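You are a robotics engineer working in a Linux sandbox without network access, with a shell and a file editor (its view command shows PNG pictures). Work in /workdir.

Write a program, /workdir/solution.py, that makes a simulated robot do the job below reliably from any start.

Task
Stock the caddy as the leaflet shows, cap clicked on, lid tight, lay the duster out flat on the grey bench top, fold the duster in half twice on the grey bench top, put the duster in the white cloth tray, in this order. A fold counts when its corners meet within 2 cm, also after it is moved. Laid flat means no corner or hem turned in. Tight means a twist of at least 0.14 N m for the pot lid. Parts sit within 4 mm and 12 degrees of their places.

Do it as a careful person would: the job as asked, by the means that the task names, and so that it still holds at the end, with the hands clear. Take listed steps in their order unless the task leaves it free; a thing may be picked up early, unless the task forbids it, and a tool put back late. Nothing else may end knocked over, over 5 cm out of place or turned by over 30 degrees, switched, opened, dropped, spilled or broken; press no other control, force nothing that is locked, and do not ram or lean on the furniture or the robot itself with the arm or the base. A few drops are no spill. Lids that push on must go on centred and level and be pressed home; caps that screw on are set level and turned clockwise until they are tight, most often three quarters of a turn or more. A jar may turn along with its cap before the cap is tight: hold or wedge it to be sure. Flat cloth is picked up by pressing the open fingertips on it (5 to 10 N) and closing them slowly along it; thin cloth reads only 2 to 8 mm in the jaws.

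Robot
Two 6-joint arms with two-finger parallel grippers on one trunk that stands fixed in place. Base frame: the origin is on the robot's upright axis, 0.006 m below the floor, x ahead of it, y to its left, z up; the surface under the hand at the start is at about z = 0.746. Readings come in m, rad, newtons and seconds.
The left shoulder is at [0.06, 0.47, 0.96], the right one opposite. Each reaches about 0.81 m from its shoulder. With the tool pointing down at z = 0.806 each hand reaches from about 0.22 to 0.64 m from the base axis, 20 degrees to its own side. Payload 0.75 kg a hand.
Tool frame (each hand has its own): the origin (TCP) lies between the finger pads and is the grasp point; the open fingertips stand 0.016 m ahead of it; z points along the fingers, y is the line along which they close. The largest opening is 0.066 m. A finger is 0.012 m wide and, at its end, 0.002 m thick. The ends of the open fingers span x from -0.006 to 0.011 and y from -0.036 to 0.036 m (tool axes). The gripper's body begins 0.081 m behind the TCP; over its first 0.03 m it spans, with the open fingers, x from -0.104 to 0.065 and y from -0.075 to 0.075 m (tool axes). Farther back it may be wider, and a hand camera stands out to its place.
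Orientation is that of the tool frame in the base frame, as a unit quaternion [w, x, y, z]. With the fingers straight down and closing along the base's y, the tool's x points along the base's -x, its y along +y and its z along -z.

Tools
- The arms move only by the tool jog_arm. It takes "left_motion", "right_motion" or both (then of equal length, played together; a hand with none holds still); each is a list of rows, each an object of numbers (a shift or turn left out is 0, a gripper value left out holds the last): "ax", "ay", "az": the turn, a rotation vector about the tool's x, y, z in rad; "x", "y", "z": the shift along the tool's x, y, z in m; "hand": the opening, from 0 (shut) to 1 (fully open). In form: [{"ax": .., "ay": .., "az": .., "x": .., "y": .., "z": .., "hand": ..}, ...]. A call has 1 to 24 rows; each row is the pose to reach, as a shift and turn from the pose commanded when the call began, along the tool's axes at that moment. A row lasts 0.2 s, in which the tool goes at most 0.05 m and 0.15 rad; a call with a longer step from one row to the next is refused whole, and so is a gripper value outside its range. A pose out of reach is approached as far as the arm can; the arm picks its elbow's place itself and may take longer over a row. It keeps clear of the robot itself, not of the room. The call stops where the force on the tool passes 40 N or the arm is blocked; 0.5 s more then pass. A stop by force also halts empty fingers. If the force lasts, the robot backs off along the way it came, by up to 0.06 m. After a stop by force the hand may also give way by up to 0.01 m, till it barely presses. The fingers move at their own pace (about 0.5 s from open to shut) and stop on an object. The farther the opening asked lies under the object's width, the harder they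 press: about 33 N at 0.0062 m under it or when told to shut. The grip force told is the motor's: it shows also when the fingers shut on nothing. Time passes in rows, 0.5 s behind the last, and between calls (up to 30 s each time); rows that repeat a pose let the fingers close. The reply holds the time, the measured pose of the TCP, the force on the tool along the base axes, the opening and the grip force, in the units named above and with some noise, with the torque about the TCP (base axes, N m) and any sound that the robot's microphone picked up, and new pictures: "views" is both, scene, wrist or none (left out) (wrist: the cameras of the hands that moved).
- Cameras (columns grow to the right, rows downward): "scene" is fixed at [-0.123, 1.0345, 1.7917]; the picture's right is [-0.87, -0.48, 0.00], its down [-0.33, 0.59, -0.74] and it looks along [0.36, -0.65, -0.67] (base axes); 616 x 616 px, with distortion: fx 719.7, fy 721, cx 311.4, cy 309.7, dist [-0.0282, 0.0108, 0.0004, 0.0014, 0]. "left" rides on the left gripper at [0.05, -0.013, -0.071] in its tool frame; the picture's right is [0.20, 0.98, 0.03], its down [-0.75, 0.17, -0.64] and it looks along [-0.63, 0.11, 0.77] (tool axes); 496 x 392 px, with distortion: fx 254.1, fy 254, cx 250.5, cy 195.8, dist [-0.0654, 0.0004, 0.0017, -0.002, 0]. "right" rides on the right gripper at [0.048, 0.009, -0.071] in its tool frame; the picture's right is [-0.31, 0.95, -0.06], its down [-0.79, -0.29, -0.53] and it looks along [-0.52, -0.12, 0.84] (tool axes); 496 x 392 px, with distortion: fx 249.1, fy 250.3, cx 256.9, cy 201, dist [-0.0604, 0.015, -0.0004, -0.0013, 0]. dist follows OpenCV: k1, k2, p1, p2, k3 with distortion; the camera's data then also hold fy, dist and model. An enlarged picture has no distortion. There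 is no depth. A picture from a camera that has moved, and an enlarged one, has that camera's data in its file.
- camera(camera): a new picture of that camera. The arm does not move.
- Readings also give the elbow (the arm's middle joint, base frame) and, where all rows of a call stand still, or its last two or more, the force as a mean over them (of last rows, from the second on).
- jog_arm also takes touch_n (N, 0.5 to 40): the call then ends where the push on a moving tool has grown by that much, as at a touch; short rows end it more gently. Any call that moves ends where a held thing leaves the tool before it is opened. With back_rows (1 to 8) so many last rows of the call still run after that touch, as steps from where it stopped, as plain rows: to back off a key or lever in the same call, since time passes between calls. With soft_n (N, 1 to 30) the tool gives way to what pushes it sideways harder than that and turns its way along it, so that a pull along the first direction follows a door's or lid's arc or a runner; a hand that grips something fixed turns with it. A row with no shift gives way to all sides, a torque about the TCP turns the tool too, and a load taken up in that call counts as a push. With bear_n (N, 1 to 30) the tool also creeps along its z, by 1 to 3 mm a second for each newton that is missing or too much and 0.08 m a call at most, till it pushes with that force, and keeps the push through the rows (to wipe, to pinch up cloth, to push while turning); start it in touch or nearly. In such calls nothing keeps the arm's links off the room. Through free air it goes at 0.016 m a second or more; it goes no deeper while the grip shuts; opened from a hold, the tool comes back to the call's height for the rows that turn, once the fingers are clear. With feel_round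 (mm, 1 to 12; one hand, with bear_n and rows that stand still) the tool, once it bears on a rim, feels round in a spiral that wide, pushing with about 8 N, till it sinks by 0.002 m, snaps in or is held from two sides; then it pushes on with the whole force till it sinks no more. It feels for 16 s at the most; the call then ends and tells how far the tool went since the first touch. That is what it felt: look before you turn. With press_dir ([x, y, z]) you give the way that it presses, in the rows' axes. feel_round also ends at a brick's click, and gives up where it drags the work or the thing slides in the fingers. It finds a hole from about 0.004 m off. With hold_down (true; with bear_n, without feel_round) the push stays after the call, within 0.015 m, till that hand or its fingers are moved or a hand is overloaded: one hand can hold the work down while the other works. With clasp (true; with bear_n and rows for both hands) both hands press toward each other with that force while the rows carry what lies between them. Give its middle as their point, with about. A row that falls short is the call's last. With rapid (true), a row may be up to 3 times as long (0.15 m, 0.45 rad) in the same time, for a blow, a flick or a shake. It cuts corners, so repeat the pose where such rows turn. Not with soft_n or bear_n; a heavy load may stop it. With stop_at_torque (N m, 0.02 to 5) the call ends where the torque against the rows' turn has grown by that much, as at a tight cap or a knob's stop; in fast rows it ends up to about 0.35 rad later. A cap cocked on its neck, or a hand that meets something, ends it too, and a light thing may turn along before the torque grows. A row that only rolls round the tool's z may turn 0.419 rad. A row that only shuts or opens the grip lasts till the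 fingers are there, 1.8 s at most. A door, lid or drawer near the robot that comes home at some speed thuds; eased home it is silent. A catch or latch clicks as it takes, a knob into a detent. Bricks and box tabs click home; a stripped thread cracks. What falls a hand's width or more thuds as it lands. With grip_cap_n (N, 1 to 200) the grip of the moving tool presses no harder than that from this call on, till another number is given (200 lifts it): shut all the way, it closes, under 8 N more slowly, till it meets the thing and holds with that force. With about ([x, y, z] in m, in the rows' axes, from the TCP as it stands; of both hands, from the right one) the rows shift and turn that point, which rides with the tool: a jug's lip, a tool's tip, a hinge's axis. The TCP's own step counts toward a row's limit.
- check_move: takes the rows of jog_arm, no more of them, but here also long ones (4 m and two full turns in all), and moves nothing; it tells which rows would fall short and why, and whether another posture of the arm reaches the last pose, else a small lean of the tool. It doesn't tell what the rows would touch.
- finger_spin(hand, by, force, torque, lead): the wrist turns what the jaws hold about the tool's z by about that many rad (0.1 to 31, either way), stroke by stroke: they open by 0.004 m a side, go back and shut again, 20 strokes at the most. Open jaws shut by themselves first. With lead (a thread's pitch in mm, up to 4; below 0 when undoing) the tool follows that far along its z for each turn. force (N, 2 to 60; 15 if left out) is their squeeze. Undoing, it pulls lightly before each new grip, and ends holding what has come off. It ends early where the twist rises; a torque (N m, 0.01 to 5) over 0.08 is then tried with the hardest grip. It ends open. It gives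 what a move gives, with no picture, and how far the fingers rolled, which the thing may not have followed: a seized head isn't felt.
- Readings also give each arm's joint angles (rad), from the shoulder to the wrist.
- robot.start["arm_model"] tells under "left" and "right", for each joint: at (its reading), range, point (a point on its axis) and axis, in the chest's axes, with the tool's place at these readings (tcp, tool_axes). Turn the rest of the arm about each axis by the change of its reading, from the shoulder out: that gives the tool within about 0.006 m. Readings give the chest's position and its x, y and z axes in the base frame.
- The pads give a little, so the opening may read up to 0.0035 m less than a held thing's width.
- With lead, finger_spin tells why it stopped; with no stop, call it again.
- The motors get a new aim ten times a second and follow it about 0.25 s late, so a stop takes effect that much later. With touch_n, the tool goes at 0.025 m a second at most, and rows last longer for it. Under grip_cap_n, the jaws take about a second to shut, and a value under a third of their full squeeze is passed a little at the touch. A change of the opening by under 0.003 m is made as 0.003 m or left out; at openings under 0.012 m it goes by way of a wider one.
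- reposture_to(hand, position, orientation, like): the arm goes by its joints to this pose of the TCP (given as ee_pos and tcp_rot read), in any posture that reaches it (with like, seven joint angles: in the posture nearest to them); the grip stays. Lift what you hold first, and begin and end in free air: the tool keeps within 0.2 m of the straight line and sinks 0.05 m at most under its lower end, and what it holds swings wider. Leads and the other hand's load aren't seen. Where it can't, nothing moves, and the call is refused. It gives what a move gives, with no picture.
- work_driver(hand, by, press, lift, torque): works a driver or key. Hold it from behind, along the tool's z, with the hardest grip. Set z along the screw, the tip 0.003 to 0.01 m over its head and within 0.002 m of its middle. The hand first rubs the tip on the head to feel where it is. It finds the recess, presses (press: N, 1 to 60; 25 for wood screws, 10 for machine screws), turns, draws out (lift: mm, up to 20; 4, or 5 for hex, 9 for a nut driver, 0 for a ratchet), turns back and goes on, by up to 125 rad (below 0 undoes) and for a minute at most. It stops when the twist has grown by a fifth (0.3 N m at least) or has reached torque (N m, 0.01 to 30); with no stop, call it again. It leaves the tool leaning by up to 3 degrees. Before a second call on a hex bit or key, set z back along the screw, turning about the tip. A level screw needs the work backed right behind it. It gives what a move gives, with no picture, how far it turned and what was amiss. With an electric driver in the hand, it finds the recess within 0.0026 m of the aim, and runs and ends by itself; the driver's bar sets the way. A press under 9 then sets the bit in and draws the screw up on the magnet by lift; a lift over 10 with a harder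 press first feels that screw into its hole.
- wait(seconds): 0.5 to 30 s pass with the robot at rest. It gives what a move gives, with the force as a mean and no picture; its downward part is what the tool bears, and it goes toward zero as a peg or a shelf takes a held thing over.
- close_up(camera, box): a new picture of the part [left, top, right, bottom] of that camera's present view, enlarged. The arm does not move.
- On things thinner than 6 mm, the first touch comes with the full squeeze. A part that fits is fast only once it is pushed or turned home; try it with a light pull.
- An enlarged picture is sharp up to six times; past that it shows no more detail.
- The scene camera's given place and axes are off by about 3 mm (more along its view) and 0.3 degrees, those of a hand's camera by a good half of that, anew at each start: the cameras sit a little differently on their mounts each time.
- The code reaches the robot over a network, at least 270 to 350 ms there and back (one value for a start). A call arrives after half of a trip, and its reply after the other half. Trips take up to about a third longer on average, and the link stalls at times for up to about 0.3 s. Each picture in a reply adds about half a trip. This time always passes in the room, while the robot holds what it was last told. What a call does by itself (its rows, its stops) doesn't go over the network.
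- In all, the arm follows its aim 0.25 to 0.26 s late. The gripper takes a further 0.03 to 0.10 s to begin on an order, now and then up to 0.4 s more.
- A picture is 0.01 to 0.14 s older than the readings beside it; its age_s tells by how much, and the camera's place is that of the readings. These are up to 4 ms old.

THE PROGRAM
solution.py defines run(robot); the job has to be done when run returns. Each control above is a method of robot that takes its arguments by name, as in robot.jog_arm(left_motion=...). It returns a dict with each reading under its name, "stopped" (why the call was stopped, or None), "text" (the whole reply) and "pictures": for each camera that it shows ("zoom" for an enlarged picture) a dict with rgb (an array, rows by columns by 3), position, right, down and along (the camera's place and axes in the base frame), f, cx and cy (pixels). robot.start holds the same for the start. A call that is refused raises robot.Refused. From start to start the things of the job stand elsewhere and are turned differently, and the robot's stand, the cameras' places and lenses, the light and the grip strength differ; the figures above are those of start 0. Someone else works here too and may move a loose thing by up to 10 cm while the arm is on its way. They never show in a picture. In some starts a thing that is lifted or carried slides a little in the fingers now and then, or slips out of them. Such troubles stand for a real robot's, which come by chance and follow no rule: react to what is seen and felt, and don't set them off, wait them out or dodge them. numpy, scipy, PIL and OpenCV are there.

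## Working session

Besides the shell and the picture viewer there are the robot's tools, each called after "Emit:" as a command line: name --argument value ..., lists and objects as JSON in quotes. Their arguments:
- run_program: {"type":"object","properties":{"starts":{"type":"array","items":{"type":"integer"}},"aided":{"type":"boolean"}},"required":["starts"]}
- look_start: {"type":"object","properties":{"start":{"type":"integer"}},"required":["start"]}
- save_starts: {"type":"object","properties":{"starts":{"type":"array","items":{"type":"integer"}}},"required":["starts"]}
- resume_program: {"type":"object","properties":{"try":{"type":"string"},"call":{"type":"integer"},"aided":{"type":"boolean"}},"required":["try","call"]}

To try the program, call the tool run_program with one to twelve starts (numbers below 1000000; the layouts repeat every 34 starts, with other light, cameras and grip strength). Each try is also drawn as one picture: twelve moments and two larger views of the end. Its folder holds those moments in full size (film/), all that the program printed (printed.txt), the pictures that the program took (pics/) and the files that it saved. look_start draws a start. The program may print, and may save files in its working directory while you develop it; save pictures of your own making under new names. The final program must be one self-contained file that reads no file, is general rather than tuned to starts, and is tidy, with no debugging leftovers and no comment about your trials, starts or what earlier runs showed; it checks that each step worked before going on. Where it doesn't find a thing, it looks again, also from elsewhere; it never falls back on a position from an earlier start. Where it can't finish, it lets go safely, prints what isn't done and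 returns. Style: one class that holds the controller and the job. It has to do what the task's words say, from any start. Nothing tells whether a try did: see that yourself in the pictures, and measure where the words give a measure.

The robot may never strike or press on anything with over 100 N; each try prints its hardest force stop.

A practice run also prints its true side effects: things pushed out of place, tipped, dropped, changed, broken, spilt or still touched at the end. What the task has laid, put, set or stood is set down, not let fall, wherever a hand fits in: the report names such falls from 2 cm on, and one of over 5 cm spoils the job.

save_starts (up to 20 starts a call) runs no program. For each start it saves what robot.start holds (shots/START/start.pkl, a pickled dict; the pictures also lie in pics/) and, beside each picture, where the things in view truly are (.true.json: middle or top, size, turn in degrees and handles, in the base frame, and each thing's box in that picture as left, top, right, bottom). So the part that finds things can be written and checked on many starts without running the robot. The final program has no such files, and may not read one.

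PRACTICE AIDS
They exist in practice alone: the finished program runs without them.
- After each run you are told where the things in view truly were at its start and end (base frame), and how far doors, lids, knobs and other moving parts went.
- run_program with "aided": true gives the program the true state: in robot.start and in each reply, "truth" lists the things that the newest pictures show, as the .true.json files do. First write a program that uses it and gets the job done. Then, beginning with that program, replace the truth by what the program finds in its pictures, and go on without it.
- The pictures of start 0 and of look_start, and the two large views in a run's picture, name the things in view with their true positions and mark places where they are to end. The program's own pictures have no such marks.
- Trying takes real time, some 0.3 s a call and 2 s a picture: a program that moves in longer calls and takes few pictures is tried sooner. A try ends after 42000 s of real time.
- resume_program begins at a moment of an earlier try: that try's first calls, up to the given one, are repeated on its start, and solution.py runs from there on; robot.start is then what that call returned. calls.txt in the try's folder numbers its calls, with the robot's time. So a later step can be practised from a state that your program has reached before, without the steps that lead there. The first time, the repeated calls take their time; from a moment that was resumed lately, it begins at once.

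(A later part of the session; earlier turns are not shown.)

View /workdir/tmp/o.png

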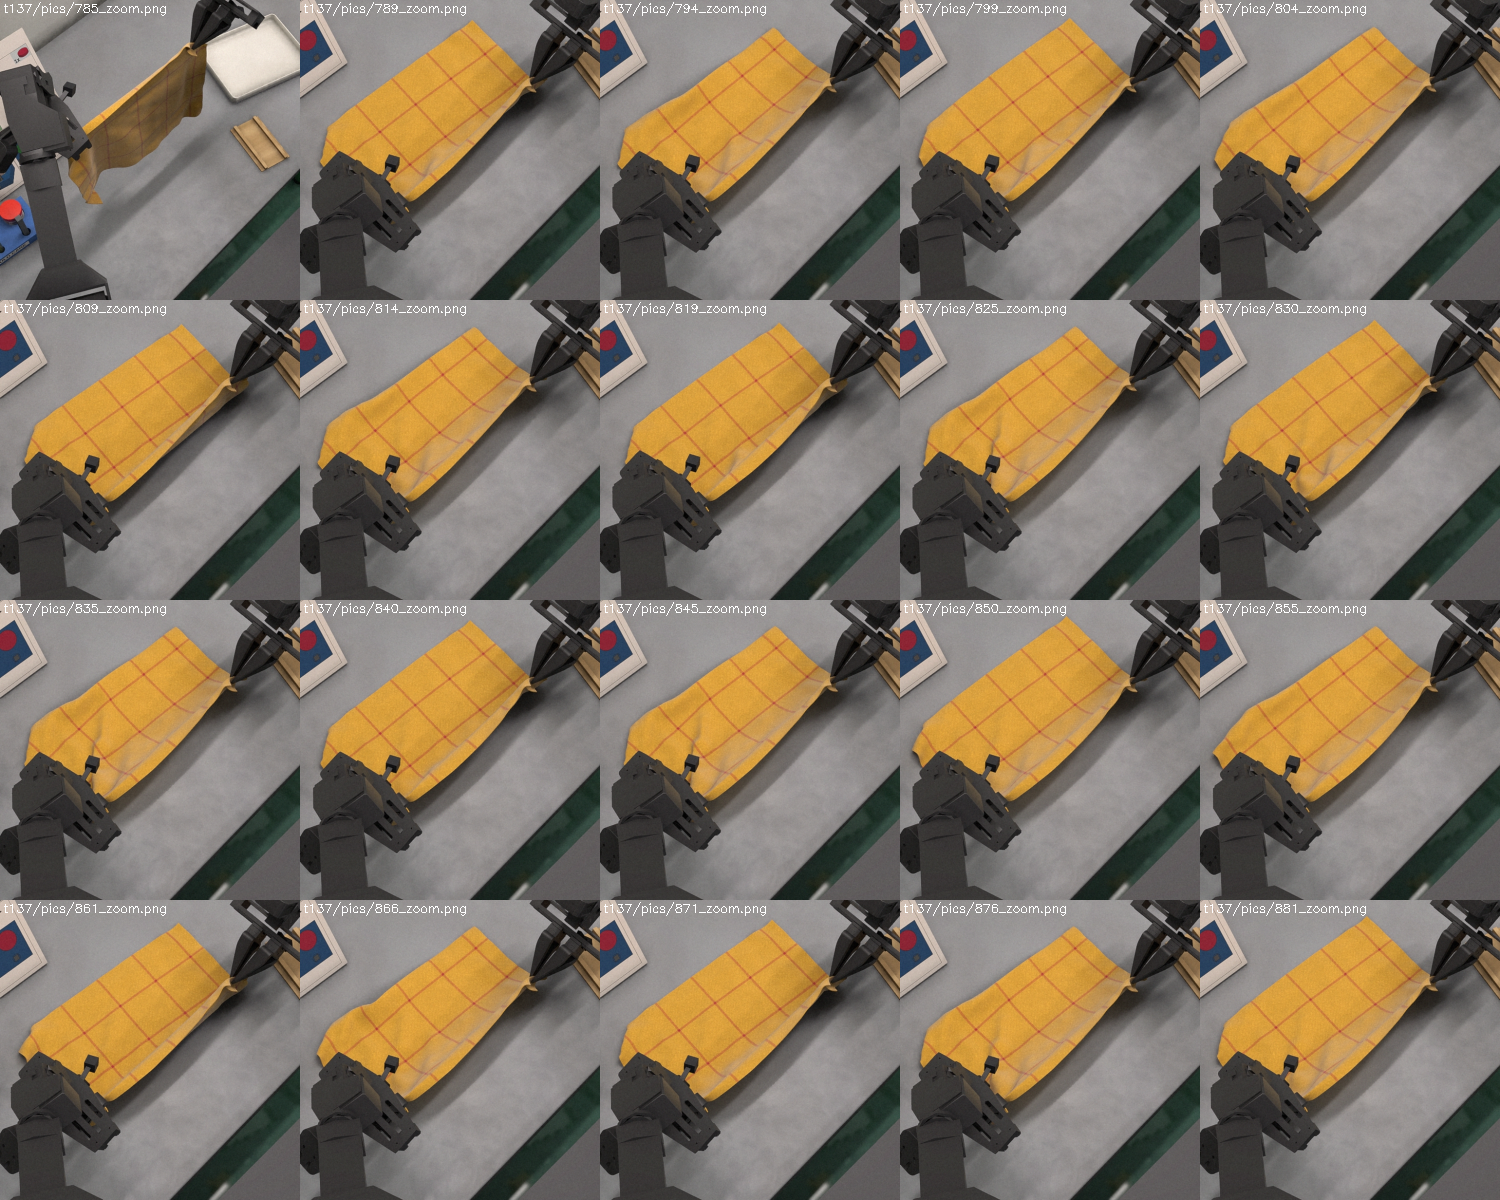

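```bash
cd /workdir && sed -n 760,1000p src/70_cloth.py
```

```text
            self.sweep(self.side_path(near, arc[done + 1:lifted + 1]), 0.014)
            if not all(map(self.holds_cloth, HANDS)):
                self.note('NO HOLD', lifted)  #D
                self.sweep(self.side_path(near, arc[lifted - 1::-1]), 0.014)
                return self.leave_sides(near, arc[0])
        _, drawn, offset = FOLDS[self.folds]
        far = {hand: aims[hand] @ corner @ pose(np.eye(3), offset - (arc[-1, 0] + ends[hand]) * EX)
               for hand, corner in self.track(self.corners_of(rim - 0.8 * drawn * near["left"][:3, 0], 1)).items()}
        self.place["duster"] = between(*far.values(), 0.5) @ pose(about_z(-np.pi / (2 - self.folds)), (0.75 * DUSTER_SIZE[self.folds] - drawn) * EX)
        self.folds, self.pulls = self.folds + 1, 0
        self.sweep(self.side_path(far, arc[7:]), 0.013)
        self.snap('down', self.place["duster"][:3, 3], (0.3, 0.38, 0.1)); self.note('steeper', [[round(self.side_room(h, far[h], s)[1] * 10) for s in arc] for h in HANDS])  #D
        self.leave_sides(far, arc[-1])

    def fold_duster(self):
        """Lay the duster out flat and fold it twice; each look at it tells what is to be done next."""
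        for _ in range(30):
            rim = self.see_duster()
            self.mark('seen')  #D
            folds = next((folds for folds in range(self.folds + 1) if self.lies_square(rim, folds)), None)
            if folds is None:
                self.spread(rim, DUSTER_SIZE[:2])
                continue
            self.folds, near = folds, self.corners_of(rim, -1)
            if folds == 2:
                return
            if (length((near["left"] - near["right"])[:, 3]) < 0.31) == folds and self.can_fold(near):
                self.fold(rim)
            elif folds:
                frame = self.frame_of(rim, self.place["duster"][:3, 0])
                self.swivel(rim, frame, self.folding_place(frame[:3, 3]))
            else:
                self.spread(rim, DUSTER_SIZE[1:2])
        raise RuntimeError("the duster is not folded")

    # ------------------------------------------------------------ putting away

    def find_tray(self):
        """Take the tray's place and turn from above; gives the hand's view of it, or None if it is too far."""
        for _ in range(3):
            if "tray" not in self.place:
                self.locate("tray")
            guess = self.place["tray"][:3, 3]
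            hand = self.nearer_hand(guess)
            if not self.hover(hand, guess, 0.39):
                return None
            view = self.look(hand)
            score, self.place["tray"] = match_tray(view, guess)
            self.note('tray', score, self.miss('tray', self.place["tray"])); self.draw(view, outline_of("tray"), self.place["tray"], 'tray')  #D
            if score < 0.3:
                del self.place["tray"]
            elif length(self.place["tray"][:3, 3] - guess) < 0.05:
                return view
        raise RuntimeError("the tray was not found")

    def shove(self, rim, hand, goal):
        """Slide and turn the folded duster with one hand, as far toward a pose as the arm allows."""
        frame = self.frame_of(rim, self.place["duster"][:3, 0])
        step = six_of(inverse(frame) @ goal)
        for part in (1.0, 0.6, 0.3, 0.0):
            goal = frame @ nudge(step * [0, 0, part, 1, 1, 0])
            moves = [between(frame, goal, part) @ inverse(frame) for part in (0.5, 1.0)]
            for _, path in self.stances(hand, frame[:3, 3], ANY_WAY, moves):
                stances = {hand: path[0]}
                self.take_aim(stances, rim)
                self.place["duster"] = goal
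                return self.rub(stances, frame, goal, 0.06, 3.0)
        raise RuntimeError("the duster is out of reach")

    def towpath(self, nose, via):
        """The poses of the folded duster's nose as it is towed by way of a place into the middle of the tray."""
        middle = self.place["tray"][:3, 3]
        way = unit(middle - via)
        for _ in range(3):
            stops = np.array([nose[:3, 3], carry(nose, 0.04 * EX), via, middle + 0.077 * way])
            gone = np.r_[0, np.cumsum(length(np.diff(stops, axis=0)))]
            spots = np.transpose([np.interp(np.linspace(0, gone[-1], 40), gone, column) for column in stops.T])
            poses = [nose]
            for spot in spots[1:]:
                way = unit(spot - carry(poses[-1], -0.09 * EX))
                poses.append(pose(about_z(bearing(way)), spot))
        return poses

    def tow_duster(self, rim, hand):
        """Take the folded duster by its last crease and draw it over the rim into the tray."""
        tray, frame = self.place["tray"], self.frame_of(rim, self.place["duster"][:3, 0])
        nose = frame @ pose(np.eye(3), (DUSTER_SIZE[1] / 4 - 0.036) * EX)
        vias = tray[:3, 3] + np.vstack([far * heading(np.arange(48) * np.pi / 24) for far in (0.06, 0.1, 0.15, 0.2)])
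        paths = [self.towpath(nose, via) for via in vias
                 if length(flat(via - SHOULDER[hand])) < 0.72 and unit(tray[:3, 3] - via) @ unit(via - nose[:3, 3]) > -0.2]
        for path in sorted(paths, key=lambda path: abs(path[-1][:3, 0] @ tray[:3, 1]) + 30 * length(path[20][:3, 3] - path[19][:3, 3])):
            gone = np.arange(40) * length(path[20][:3, 3] - path[19][:3, 3])
            heights = np.minimum(0.016 + 0.7 * gone, np.interp(gone[::-1], (0.0, 0.012, 0.025, 0.045), (0.008, 0.045, 0.07, 0.09)))
            moves = [shifted(stop, height * UP) @ inverse(nose) for stop, height in zip(path, heights)]
            options = self.stances(hand, nose[:3, 3], nose[:3, 0], [shifted(stop, 0.04 * UP) @ inverse(nose) for stop in path[3::4]])
            if options:
                break
        else:
            raise RuntimeError("the tray is out of reach")
        self.note('tow', path[-1][:3, 0] @ tray[:3, 1], [p[:2, 3] for p in path[::13]], 'lean', np.arccos(-options[0][1][0][2, 2]))  #D
        tips = shifted(self.take_aim({hand: options[0][1][0]}, rim)[hand], 0.005 * UP)
        self.pinch({hand: pose(turn(0.1 * nose[:3, 1]) @ tips[:3, :3], tips[:3, 3])}, 0.048, 3.0, {hand: nose[:3, 0]})
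        self.snap('gripped', frame[:3, 3], (0.3, 0.2, 0.04))  #D
        self.place["duster"] = pose(path[-1][:3, :3], tray[:3, 3])
        self.sweep([{hand: move @ tips} for move in moves], 0.016)
        self.play({hand: [self.aim[hand]] * 3}, {hand: 0.03})
        self.sweep([self.raised({hand: self.tips(hand)}, 0.08)], touching=False)

    def see_in_tray(self):
        """The duster's rim as a hand's camera sees it from above, if its middle is in the tray."""
        view, middle = self.find_tray(), self.place["tray"][:3, 3] + TRAY_FLOOR * UP
        if view is None:
            raise RuntimeError("the tray is out of reach")
        grid = level_grid(middle + 0.008 * UP, 0.24, 0.0015)
        rim = rim_of(np.maximum(self.cloth_chart([view], grid), 0), grid - 0.008 * UP)
        if rim is not None: self.cloth_note([view], rim)  #D
        return rim if rim is not None and length(rim.mean(0) - middle) < 0.08 else None

    def put_away(self):
        """Turn the folded duster's last crease toward the tray, tow it in and slide it clear of the walls."""
        self.find_tray()
        hand, tray = self.nearer_hand(self.place["tray"][:3, 3]), self.place["tray"]
        start = carry(self.site, [-0.01, -0.06 * SENSE[hand], 0])
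        entry = min(carry(tray, [0.12 * EX, -0.12 * EX]), key=lambda end: length(end - start))
        start = pose(about_z(bearing(entry - start)), start)
        for attempt in range(8):
            rim = self.see_in_tray() if length(self.place["duster"][:3, 3] - tray[:3, 3]) < 0.1 else None
            if rim is not None:
                tray = self.place["tray"]
                self.note('in tray', outside_box(*carry(inverse(tray), rim).T[:2], TRAY_SIZE).max())  #D
                if outside_box(*carry(inverse(tray), rim).T[:2], TRAY_SIZE).max() < (0.0 if self.mishaps or attempt > 4 else -0.006):
                    return
                self.shove(rim, hand, tray @ pose(about_z(np.pi * (tray[:3, 0] @ self.place["duster"][:3, 0] < 0)), 0))
                continue
            rim = self.see_duster()
            miss = six_of(inverse(start) @ self.frame_of(rim, self.place["duster"][:3, 0]))
            if abs(miss[2]) < 0.3 and length(miss[3:]) < 0.04:
                self.tow_duster(rim, hand)
            else:
                self.shove(rim, hand, start)
        raise RuntimeError("the duster is not in the tray")
```

```bash
cd /workdir && bash tmp/n.sh '129_start137' 'LAY|MARK' 120 | tail -40; cat tmp/y4.py; cat dev/harness.py | head -150; grep -n "def __init__" -A32 src/30_control.py
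```

```text
[535 973.9] LAY 0.272 True
[545 992.1] MARK seen real 1878 cpu 55
[562 1020.8] LAY 0.354 False
[576 1045.0] MARK seen real 2013 cpu 56
[589 1066.6] LAY 0.272 True
[599 1084.8] MARK seen real 2127 cpu 57
[618 1117.0] LAY 0.272 False
[628 1135.7] MARK seen real 2270 cpu 58
[642 1159.1] LAY 0.272 True
[652 1177.3] MARK seen real 2388 cpu 59
[669 1207.2] LAY 0.354 False
[680 1230.4] MARK seen real 2522 cpu 60
[697 1259.5] LAY 0.354 True
[708 1279.5] MARK seen real 2649 cpu 61
[722 1304.0] LAY 0.272 False
[732 1325.1] MARK seen real 2749 cpu 61
[750 1356.2] LAY 0.354 True
[761 1378.6] MARK seen real 2877 cpu 62
[781 1413.5] LAY 0.272 False
[791 1434.8] MARK seen real 3016 cpu 63
[808 1464.8] LAY 0.354 True
[819 1487.2] MARK seen real 3146 cpu 64
[838 1520.5] LAY 0.272 False
[848 1541.7] MARK seen real 3272 cpu 65
[865 1571.2] LAY 0.354 True
[876 1593.5] MARK seen real 3397 cpu 66
[901 1636.7] LAY 0.272 False
[911 1657.8] MARK seen real 3531 cpu 67
[929 1689.5] LAY 0.354 True
[940 1712.0] MARK seen real 3647 cpu 67
[957 1741.4] LAY 0.354 False
[968 1762.7] MARK seen real 3767 cpu 68
[989 1799.2] LAY 0.354 True
[1000 1819.5] MARK seen real 3920 cpu 69
[1019 1852.5] LAY 0.272 False
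[1029 1873.3] MARK seen real 4061 cpu 70
[1047 1904.5] LAY 0.354 True
[1058 1926.8] MARK seen real 4191 cpu 71
[1078 1961.9] LAY 0.272 False
[1088 1983.2] MARK seen real 4330 cpu 71
def experiment(j):
    V['limit']=4200
    if j.seated:
        S=list(j.steps());j.steps=lambda:S[-3 if j.site is not None else -4:]
        j.mark=lambda n,m=j.mark:(j.__dict__.pop('steps',0),j.__dict__.pop('mark',0),m(n))
    j.work()
import pickle, time, os, traceback
np.set_printoptions(suppress=True, linewidth=220, precision=2)
TRUE = dict(caddy='care caddy', can='spray can', pot='grease pot', oil='oil bottle', brush='wire brush', rod='brass rod', stone='polishing stone', cap='can cap', lid='pot lid', duster='duster', tray='white cloth tray', rest='tool rest', bench='grey bench top', leaflet='leaflet')
V = {}
class Dev(Job):
    def __init__(self, robot, state=None):
        self.log = []; self.n = 0; self.truth = {t['name']: t for t in robot.start.get('truth', [])}; self.t0 = time.time()
        if state is None: Job.__init__(self, robot)
        else:
            self.__dict__.update(pickle.load(open(state, 'rb'))); self.robot = robot; self.now.update(robot.start); self.__dict__.setdefault('going', {h: np.zeros(6) for h in HANDS}); self.__dict__.setdefault('lost', {}); self.__dict__.setdefault('folds', 0); self.clicked = False; self.__dict__.setdefault('pulls', 0); self.__dict__.setdefault('ply', 0.0018); self.__dict__.setdefault('turned_over', False); self.__dict__.setdefault('hangs', 0); self.__dict__.setdefault('repeats', 0); self.__dict__.setdefault('smoothed', []); self.__dict__.setdefault('random', np.random.default_rng(0)); self.stocker = 'left'; self.__dict__.setdefault('mishaps', 0); self.__dict__.setdefault('lid_turn', 0); self.__dict__.setdefault('caddy_home', self.place['caddy']);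 self.grey = {(c, z): self.grey.get((c, z), self.grey.get(c)).copy() for c in self.wide for z in (False, True)}
    def call(self, control, **k):
        t = time.time(); aim = {h: self.aim[h].copy() for h in HANDS}
        r = Job.call(self, control, **k); self.n += 1
        self.truth.update({t['name']: t for t in r.get('truth', [])})
        e = dict(n=self.n, control=control, args=k, reply={a: b for a, b in r.items() if a != 'pictures'}, real=time.time() - t, aim=aim, tool={h: self.tool(h) for h in HANDS}, q=dict(self.q))
        if 'camera' in k: e['frame'] = self.camera_frame(k['camera']); e['grey'] = self.grey[k['camera'], control == 'close_up'].copy()
        self.log.append(e)
        extra = [l for l in r['text'].split('\n') if not l.startswith(('time', 'left_', 'right_', 'chest', 'left joints', 'right joints', 'stops so far', 'stopped in')) and 'stops so far' not in l and 'of its own' not in l and l.strip() not in ('', 'taken')]
        if extra or r['stopped']: self.note('   >>', control, r['stopped'], '|', ' / '.join(extra))
        return r
    def note(self, *a):
        with open('notes.txt', 'a') as f: print(f"[{self.n} {self.now.get('time')}]", *[round(float(x), 4) if isinstance(x, (float, np.floating)) else x for x in a], file=f)
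    def mark(self, name):
        d = {k: v for k, v in self.__dict__.items() if k not in ('robot', 'log', 't0')}; d['now'] = {k: v for k, v in self.now.items() if k != 'pictures'}
        pickle.dump(d, open(f'state_{self.n}_{name}.pkl', 'wb')); self.note('MARK', name, 'real', round(time.time() - self.t0), 'cpu', round(time.process_time()))
        V['looks'] = V.get('looks', 999) - (name == 'seen')
        if not V['looks']: raise KeyError('enough')
        if name == 'seen' and not self.folds and time.time() - self.t0 > V.get('limit', 1e9): raise KeyError('time')
    def true(self, name):
        t = self.truth.get(TRUE[name]) or self.truth.get('cloth tray' if name == 'tray' else '')
        return t
    def adopt_truth(self, names=('can','pot','oil','cap','lid','tray','rest','leaflet')):
        c = self.true('caddy'); self.off = self.place['caddy'][:3, 3] - (np.array(c['centre']) - [0, 0, .015])
        for n in names:
            t = self.truth.get('cloth tray') if n == 'tray' else self.true(n)
            if t is None: continue
            p = np.array(t['centre']) + self.off; p[2] = self.level; R = about_z(np.radians(t.get('yaw', 0)))
            if n == 'leaflet': p = p - R @ [0, .085, 0]
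            self.place[n] = pose(R, p)
    def to_true(self):
        c = self.caddy0; return pose(about_z(np.radians(c[0]['yaw'])), np.array(c[0]['centre']) - [0, 0, .015]) @ inverse(c[1])
    def miss(self, name, frame):
        if not hasattr(self, 'caddy0'): self.caddy0 = (self.true('caddy'), self.place['caddy'])
        t = self.truth.get('cloth tray') if name == 'tray' else self.true(name)
        if not t or not self.caddy0[0]: return ''
        c = np.array(t['centre']); mine = carry(self.to_true(), self.extent(name, frame).mean(0))
        return 'vs truth', ((mine - c) * 1000).round(1).tolist(), t.get('yaw'), t.get('tilt')
    def draw(self, view, outline, frame, tag):
        im = (view['image'] * 150).clip(0, 255).astype(np.uint8)[..., ::-1].copy()
        for o, f in zip(*((outline, frame) if isinstance(outline, list) else ([outline], [frame]))):
            for e in o(carry(inverse(f), view['eye'])):
                for p in project(view, carry(f, e[0])): cv2.circle(im, tuple(int(v) for v in np.clip(p, -9, 9999) + .5), 1, (255, 0, 255), -1)
        cv2.imwrite(f'fit_{self.n:03d}_{len(os.listdir(".")):03d}_{tag}.jpg', im)
    def cloth_note(self, views, rim, tag='cloth'):
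        d = self.true('duster'); c = np.r_[(rim.min(0) + rim.max(0))[:2] / 2, self.level]; H = .26; cell = .0013
        g = level_grid(c, H, cell)[::-1, ::-1].transpose(1, 0, 2); ims = [sample(v['image'], project(v, g)) for v in views]; im = (np.where((g[..., 1:2] > c[1]), ims[0], ims[-1]) * 150).clip(0, 255).astype(np.uint8)[..., ::-1].copy()
        P = lambda p: (int((H - p[1] + c[1]) / cell + .5), int((H - p[0] + c[0]) / cell + .5))
        for p in rim[::4]: im[min(P(p)[1], len(im) - 1), min(P(p)[0], len(im) - 1)] = (255, 0, 255)
        for t, b, a, s in rim_corners(rim): cv2.putText(im, f'{s:.1f}', P(t - .012 * (a + b)), 0, .35, (255, 255, 255))
        box = rim_box(rim); own = []
        if d:
            own = carry(inverse(self.to_true()), np.array(d['own_corners']))
            for i, p in enumerate(own): cv2.circle(im, P(p), 2, (255, 0, 0), -1); cv2.putText(im, str(i), P(p), 0, .4, (255, 0, 0))
            own = ((own - self.level * UP) * 1000).round().astype(int).tolist()
        cv2.putText(im, f'{os.getcwd()[-11:]} {self.n} {d and d.get("lies_open")}', (3, 14), 0, .45, (255, 255, 255))
        cv2.imwrite(f'fit_{self.n:03d}_{tag}.jpg', im)
        self.note(tag, 'area', round(ring_area(rim) / .0972, 3), 'sides', (length(np.roll(box, -1, 0) - box) * 1000).round(), 'dent', round(1000 * length(even_ring(box)[:, None] - rim).min(1).max()), '|', d and (d.get('lies_open'), round(1000 * (d['top_z'] - self.caddy0[0]['centre'][2] + .015))), own, own and d['lies_open'] < .6 and ('GAP', [int(length(np.array(own[a]) - own[b])) for a, b in ((0, 3), (1, 2), (0, 1), (2, 3), (0, 2), (1, 3))]) or '')
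    def own(self):
        d = self.true('duster')
        return d and ((carry(inverse(self.to_true()), np.array(d['own_corners'])) - self.level * UP) * 1000).round().astype(int).tolist()
    def in_tool(self, h):
        o = self.own()
        if o: p = carry(inverse(self.tips(h)), np.array(o) / 1000 + self.level * UP); return (p[length(p) < .08] * 1000).round().astype(int).tolist()
    def snap(self, tag, p, s=(.11, .11, .04)):
        if V.get('snap', 1): self.look('scene', p + box_corners(s)); self.note('   SNAP', tag, self.own(), [self.width(h) for h in HANDS], [int((self.tips(h)[2, 3] - self.level) * 1e3) for h in HANDS])
    def peek(self, h, *a):
        p, q = (carry(self.tool(k), hand_points(round(self.width(k), 3))) for k in HANDS)
        if V.get('snap', 1): self.look(h)
        self.note('   SNAP' if V.get('snap', 1) else '   peek', h, self.own(), self.width(h), round(length(p[:, None] - q).min() * 1000), self.force(h), *a)
    def done(self): pickle.dump(self.log, open('log.pkl', 'wb'))
def find_state(robot):
    import glob
    if not robot.start.get('time'): return None
    best = []
    for f in glob.glob('/workdir/runs/*/state_*.pkl'):
        if not any(k in f for k in globals().get('MARKS', ('stocked',))): continue
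        now = pickle.load(open(f, 'rb'))['now']
        best.append((abs(now['time'] - robot.start['time']) * .002 + sum(length(np.array(now[h + '_ee_pos']) - robot.start[h + '_ee_pos']) for h in HANDS), -os.path.getmtime(f), f))
    open('notes.txt', 'a').write(f'STATE {min(best)}\n')
    return min(best)[2]
def run(robot):
    job = Dev(robot, globals().get('STATE') or find_state(robot))
    try: experiment(job)
    except Exception: job.note(traceback.format_exc()); print(traceback.format_exc()[-200:])
    finally: job.done()
def next_variant():
    L = open('/workdir/tmp/queue.txt').read().strip().split('\n'); open('/workdir/tmp/queue.txt', 'w').write('\n'.join(L[1:] + L[:1]))
    open('notes.txt', 'a').write('VARIANT ' + L[0] + '\n'); return eval('dict(' + L[0] + ')')
def at_call(j, run, n):
    j.n = n
    for h in HANDS: j.q[h] = j.read_joints(h)
    j.aim = [e for e in pickle.load(open(f'/workdir/runs/{run}/log.pkl', 'rb')) if e['n'] == n + 1][0]['aim']
5:    def __init__(self, robot):
6-        self.robot = robot
7-        self.now = dict(robot.start)
8-        pictures = robot.start["pictures"]
9-        self.wide = dict(pictures)
10-        self.grey = {kind: np.full(3, 155.0) for kind in itertools.product(pictures, (False, True))}
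11-        self.scene_frame = camera_pose(pictures["scene"])
12-        self.q = {hand: self.read_joints(hand) for hand in HANDS}
13-        self.aim = {hand: self.q[hand] - GRAVITY_LAG for hand in HANDS}
14-        self.going = {hand: np.zeros(6) for hand in HANDS}
15-        self.sag = {hand: GRAVITY_LAG for hand in HANDS}
16-        self.stand = {hand: np.eye(4) for hand in HANDS}
17-        self.zero = {hand: np.zeros(6) for hand in HANDS}
18-        self.mount = {hand: inverse(self.tool(hand)) @ camera_pose(pictures[hand]) for hand in HANDS}
19-        self.told_mount = dict(self.mount)
20-        self.level = BENCH_HEIGHT
21-        self.bench = None
22-        self.place = {}
23-        self.seated = []
24-        self.held = {hand: None for hand in HANDS}
25-        self.lost = {}
26-        self.mishaps = 0
27-        self.clicked = False
28-        self.lid_turn = 0.0
29-        self.stocker = "left"
30-        self.caddy_home = None
31-        self.site = None
32-        self.hem = None
33-        self.folds = 0
34-        self.hangs = 0
35-        self.repeats = 0
36-        self.pulls = 0
37-        self.ply = 0.0019
```

```bash
cd /workdir && export PYTHONPATH=$PYTHONPATH:. && cp -r src src_bak_132 && cat > tmp/e1.py <<'EOF'
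from dev.ed import *
sub('10_head','''# The swing that sets the hanging duster down: the hands' lead over the landing place, and their height less the duster's.''','''# Swings that set the hanging duster down: the hands' lead over the landing place, and their height less the duster's.
# The gentle one spreads it; the sharp ones also throw out a corner that is tucked under.''')
sub('10_head','''WHIP = [(-0.15, 0.0), (-0.075, -0.005), (-0.013, -0.003), (-0.092, -0.034), (-0.087, -0.105), (-0.115, -0.14)]
''','''WHIPS = [[(-0.15, 0.0), (-0.075, -0.005), (-0.013, -0.003), (-0.092, -0.034), (-0.087, -0.105), (-0.115, -0.14)],
         [(-0.19, 0.0), (-0.1, 0.0), (0.0, 0.0), (-0.075, -0.06), (-0.11, -0.13), (-0.13, -0.16)],
         [(-0.16, 0.0), (-0.08, 0.0), (0.0, 0.0), (-0.07, -0.02), (-0.13, -0.12), (-0.16, -0.18)]]
''')
sub('70_cloth','''        self.sweep(rows[:1], 0.02)
''','''        self.sweep([self.hem_poses(line, span, *ALOFT), rows[0]], 0.02)
''')
sub('70_cloth','''span, 0.16, 0.36, 1, -0.15)''','''span, *ALOFT)''',2)
sub('10_head','''# The hands' way down to a hem's place: how far back, how high, how much the duster hangs, the twist.
''','''# The hands' way down to a hem's place: how far back, how high, how much the duster hangs, the twist.
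ALOFT = (0.16, 0.36, 1.0, -0.15)
''')
sub('70_cloth','''        self.note('LAY', depth, self.hangs % 2 == 0)  #D
        self.fling(line, span, depth, SWING if self.hangs % 2 else WHIP)
''','''        self.note('LAY', depth, self.hangs > 1)  #D
        for swing_path in WHIPS[:self.hangs - 1][::-1] or [SWING]:
            self.fling(line, span, depth, swing_path)
''')
sub('70_cloth','''        grips = self.reach_hem(rim, widths) if self.hangs''','''        if self.hangs >= 22:
            raise RuntimeError("the duster does not lie flat")
        grips = self.reach_hem(rim, widths) if self.hangs''')
EOF
cat dev/ed.py; python tmp/e1.py; python dev/show.py fling spread hang
```

```text
def sub(f,a,b,n=1):
    f='/workdir/src/'+f if '/' not in f else f
    s=open(f).read();assert a in s,(f,a);open(f,'w').write(s.replace(a,b,n))
def put(f,name,text):
    """replace the function or method `name` by text"""
    import re
    f='/workdir/src/'+f if '/' not in f else f
    s=open(f).read();m=re.search(r'^( *)(@staticmethod\n *)?def '+name+r'\(',s,re.M);assert m,(f,name)
    e=re.compile(r'\n+(?= {0,%d}\S)'%len(m[1])).search(s,m.end())
    open(f,'w').write(s[:m.start()]+text.strip('\n')+(s[e.start():] if e else '\n'))
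    def fling(self, line, span, depth, swing_path):
        """Swing the hanging duster, so that its lower hem lands on the far side of the site from a line, its edge leading."""
        rows = [self.hem_poses(line, span, depth - 0.024 + lead, depth + rise, 1, -0.15) for lead, rise in swing_path]
        self.sweep(rows[:1], 0.02)
        self.follow(self.joint_rows(rows[1:]), touching=True, rapid=True)
        self.snap('flung', self.site[:3, 3], (0.36, 0.4, 0.1))  #D
    def spread(self, rim, widths):
        """Hang the duster by a hem and draw it over the site; a heap with no hem is pulled wider."""
        grips = self.reach_hem(rim, widths) if self.hangs or self.pulls > 1 else self.pull_out(rim)
        if not grips:
            return
        stances, outward, side = grips
        self.pulls += 1
        stances = self.take_aim(stances, rim)
        same_hem = self.hem and self.hem[2] * sum(outward.values()) @ self.site[:3, 0] > 1
        self.repeats = self.repeats + 1 if same_hem else 0
        self.hem, self.folds, self.hangs, self.pulls = grips, 0, self.hangs + 1, 0
        stances, gathered = self.pinch(stances, 0.04, 4.5, {hand: 1.5 * way for hand, way in outward.items()})
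        span = self.hang(stances, side)
        depth = DUSTER_SIZE[int(span < 0.26)]
        line = self.hem_line(side, depth)
        self.note('LAY', depth, self.hangs % 2 == 0)  #D
        self.fling(line, span, depth, SWING if self.hangs % 2 else WHIP)
        self.lay_hem(line, span, min(gathered + 0.006, OPENING))
    def hang(self, stances, side):
        """Lift the duster by the corners that the hands have pinched, and stretch the hem; gives the span of the hands."""
        self.snap('pinched', self.place["duster"][:3, 3], (0.3, 0.36, 0.02))  #D
        span, widest = np.clip(self.span() - 0.015, 0.18, 0.27), max(self.span() - 0.01, 0.31)
        reached, line = 0.0, self.hem_line(side)
        self.place["duster"] = self.site
        lifted, aloft = self.raised(stances, 0.08), self.hem_poses(line, span, 0.16, 0.36, 1, -0.15)
        midway = {hand: pose(between(lifted[hand], aloft[hand], 0.6)[:3, :3], (lifted[hand] + aloft[hand])[:3, 3] / 2) for hand in HANDS}
        apart = (midway["right"] - midway["left"])[:3, 3]
        midway = self.raised(midway, 0.06, {hand: SENSE[hand] * unit(apart) for hand in HANDS}, (span - length(apart)) / 2)
        try:
            self.sweep([lifted, midway, aloft], 0.025)
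        except RuntimeError:
            if self.tips("left")[2, 3] < midway["left"][2, 3]:
                self.sweep([lifted, self.raised(stances, 0.01)])
            raise
        while span < widest and self.span() > max(reached + 0.0108, span - 0.0075):
            self.check_hold(HANDS)
            span, reached = min(span + 0.015, widest), self.span()
            self.sweep([self.hem_poses(line, span, 0.16, 0.36, 1, -0.15)])
            self.note('   span', span, self.span(), self.force('left'), self.force('right'))  #D
        self.snap('hanging', self.site[:3, 3], (0.2, 0.4, 0.38))  #D
        self.check_hold(HANDS)
        return self.span()Traceback (most recent call last):
  File "/workdir/tmp/e1.py", line 2, in <module>
    sub('10_head','''# The swing that sets the hanging duster down: the hands' lead over the landing place, and their height less the duster's.''','''# Swings that set the hanging duster down: the hands' lead over the landing place, and their height less the duster's.
    ~~~^^^^^^^^^^^^^^^^^^^^^^^^^^^^^^^^^^^^^^^^^^^^^^^^^^^^^^^^^^^^^^^^^^^^^^^^^^^^^^^^^^^^^^^^^^^^^^^^^^^^^^^^^^^^^^^^^^^^^^^^^^^^^^^^^^^^^^^^^^^^^^^^^^^^^^^^^^^^^^^^^^^^^^^^^^^^^^^^^^^^^^^^^^^^^^^^^^^^^^^^^^^^^^^^^^^^^^^^^^^^^^^^^^^^^^^^^^^^^^^^^^^^^^^^^^^^^^^^^^^^^
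    # The gentle one spreads it; the sharp ones also throw out a corner that is tucked under.''')
    ^^^^^^^^^^^^^^^^^^^^^^^^^^^^^^^^^^^^^^^^^^^^^^^^^^^^^^^^^^^^^^^^^^^^^^^^^^^^^^^^^^^^^^^^^^^^^
  File "/workdir/dev/ed.py", line 3, in sub
    s=open(f).read();assert a in s,(f,a);open(f,'w').write(s.replace(a,b,n))
      ~~~~^^^
FileNotFoundError: [Errno 2] No such file or directory: '/workdir/src/10_head'
```

```bash
cd /workdir && export PYTHONPATH=$PYTHONPATH:. && sed -i "s/'10_head'/'10_head.py'/; s/'70_cloth'/'70_cloth.py'/" tmp/e1.py && python tmp/e1.py && python dev/show.py fling spread && sed -i "s/V\['limit'\]=4200/V['limit']=5000/" tmp/y4.py && python build.py tmp/y4.py
```

```text
    def fling(self, line, span, depth, swing_path):
        """Swing the hanging duster, so that its lower hem lands on the far side of the site from a line, its edge leading."""
        rows = [self.hem_poses(line, span, depth - 0.024 + lead, depth + rise, 1, -0.15) for lead, rise in swing_path]
        self.sweep([self.hem_poses(line, span, *ALOFT), rows[0]], 0.02)
        self.follow(self.joint_rows(rows[1:]), touching=True, rapid=True)
        self.snap('flung', self.site[:3, 3], (0.36, 0.4, 0.1))  #D
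    def spread(self, rim, widths):
        """Hang the duster by a hem and draw it over the site; a heap with no hem is pulled wider."""
        if self.hangs >= 22:
            raise RuntimeError("the duster does not lie flat")
        grips = self.reach_hem(rim, widths) if self.hangs or self.pulls > 1 else self.pull_out(rim)
        if not grips:
            return
        stances, outward, side = grips
        self.pulls += 1
        stances = self.take_aim(stances, rim)
        same_hem = self.hem and self.hem[2] * sum(outward.values()) @ self.site[:3, 0] > 1
        self.repeats = self.repeats + 1 if same_hem else 0
        self.hem, self.folds, self.hangs, self.pulls = grips, 0, self.hangs + 1, 0
        stances, gathered = self.pinch(stances, 0.04, 4.5, {hand: 1.5 * way for hand, way in outward.items()})
        span = self.hang(stances, side)
        depth = DUSTER_SIZE[int(span < 0.26)]
        line = self.hem_line(side, depth)
        self.note('LAY', depth, self.hangs > 1)  #D
        for swing_path in WHIPS[:self.hangs - 1][::-1] or [SWING]:
            self.fling(line, span, depth, swing_path)
        self.lay_hem(line, span, min(gathered + 0.006, OPENING))
UNKNOWN in_tool
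unused: {'work'} set()
```

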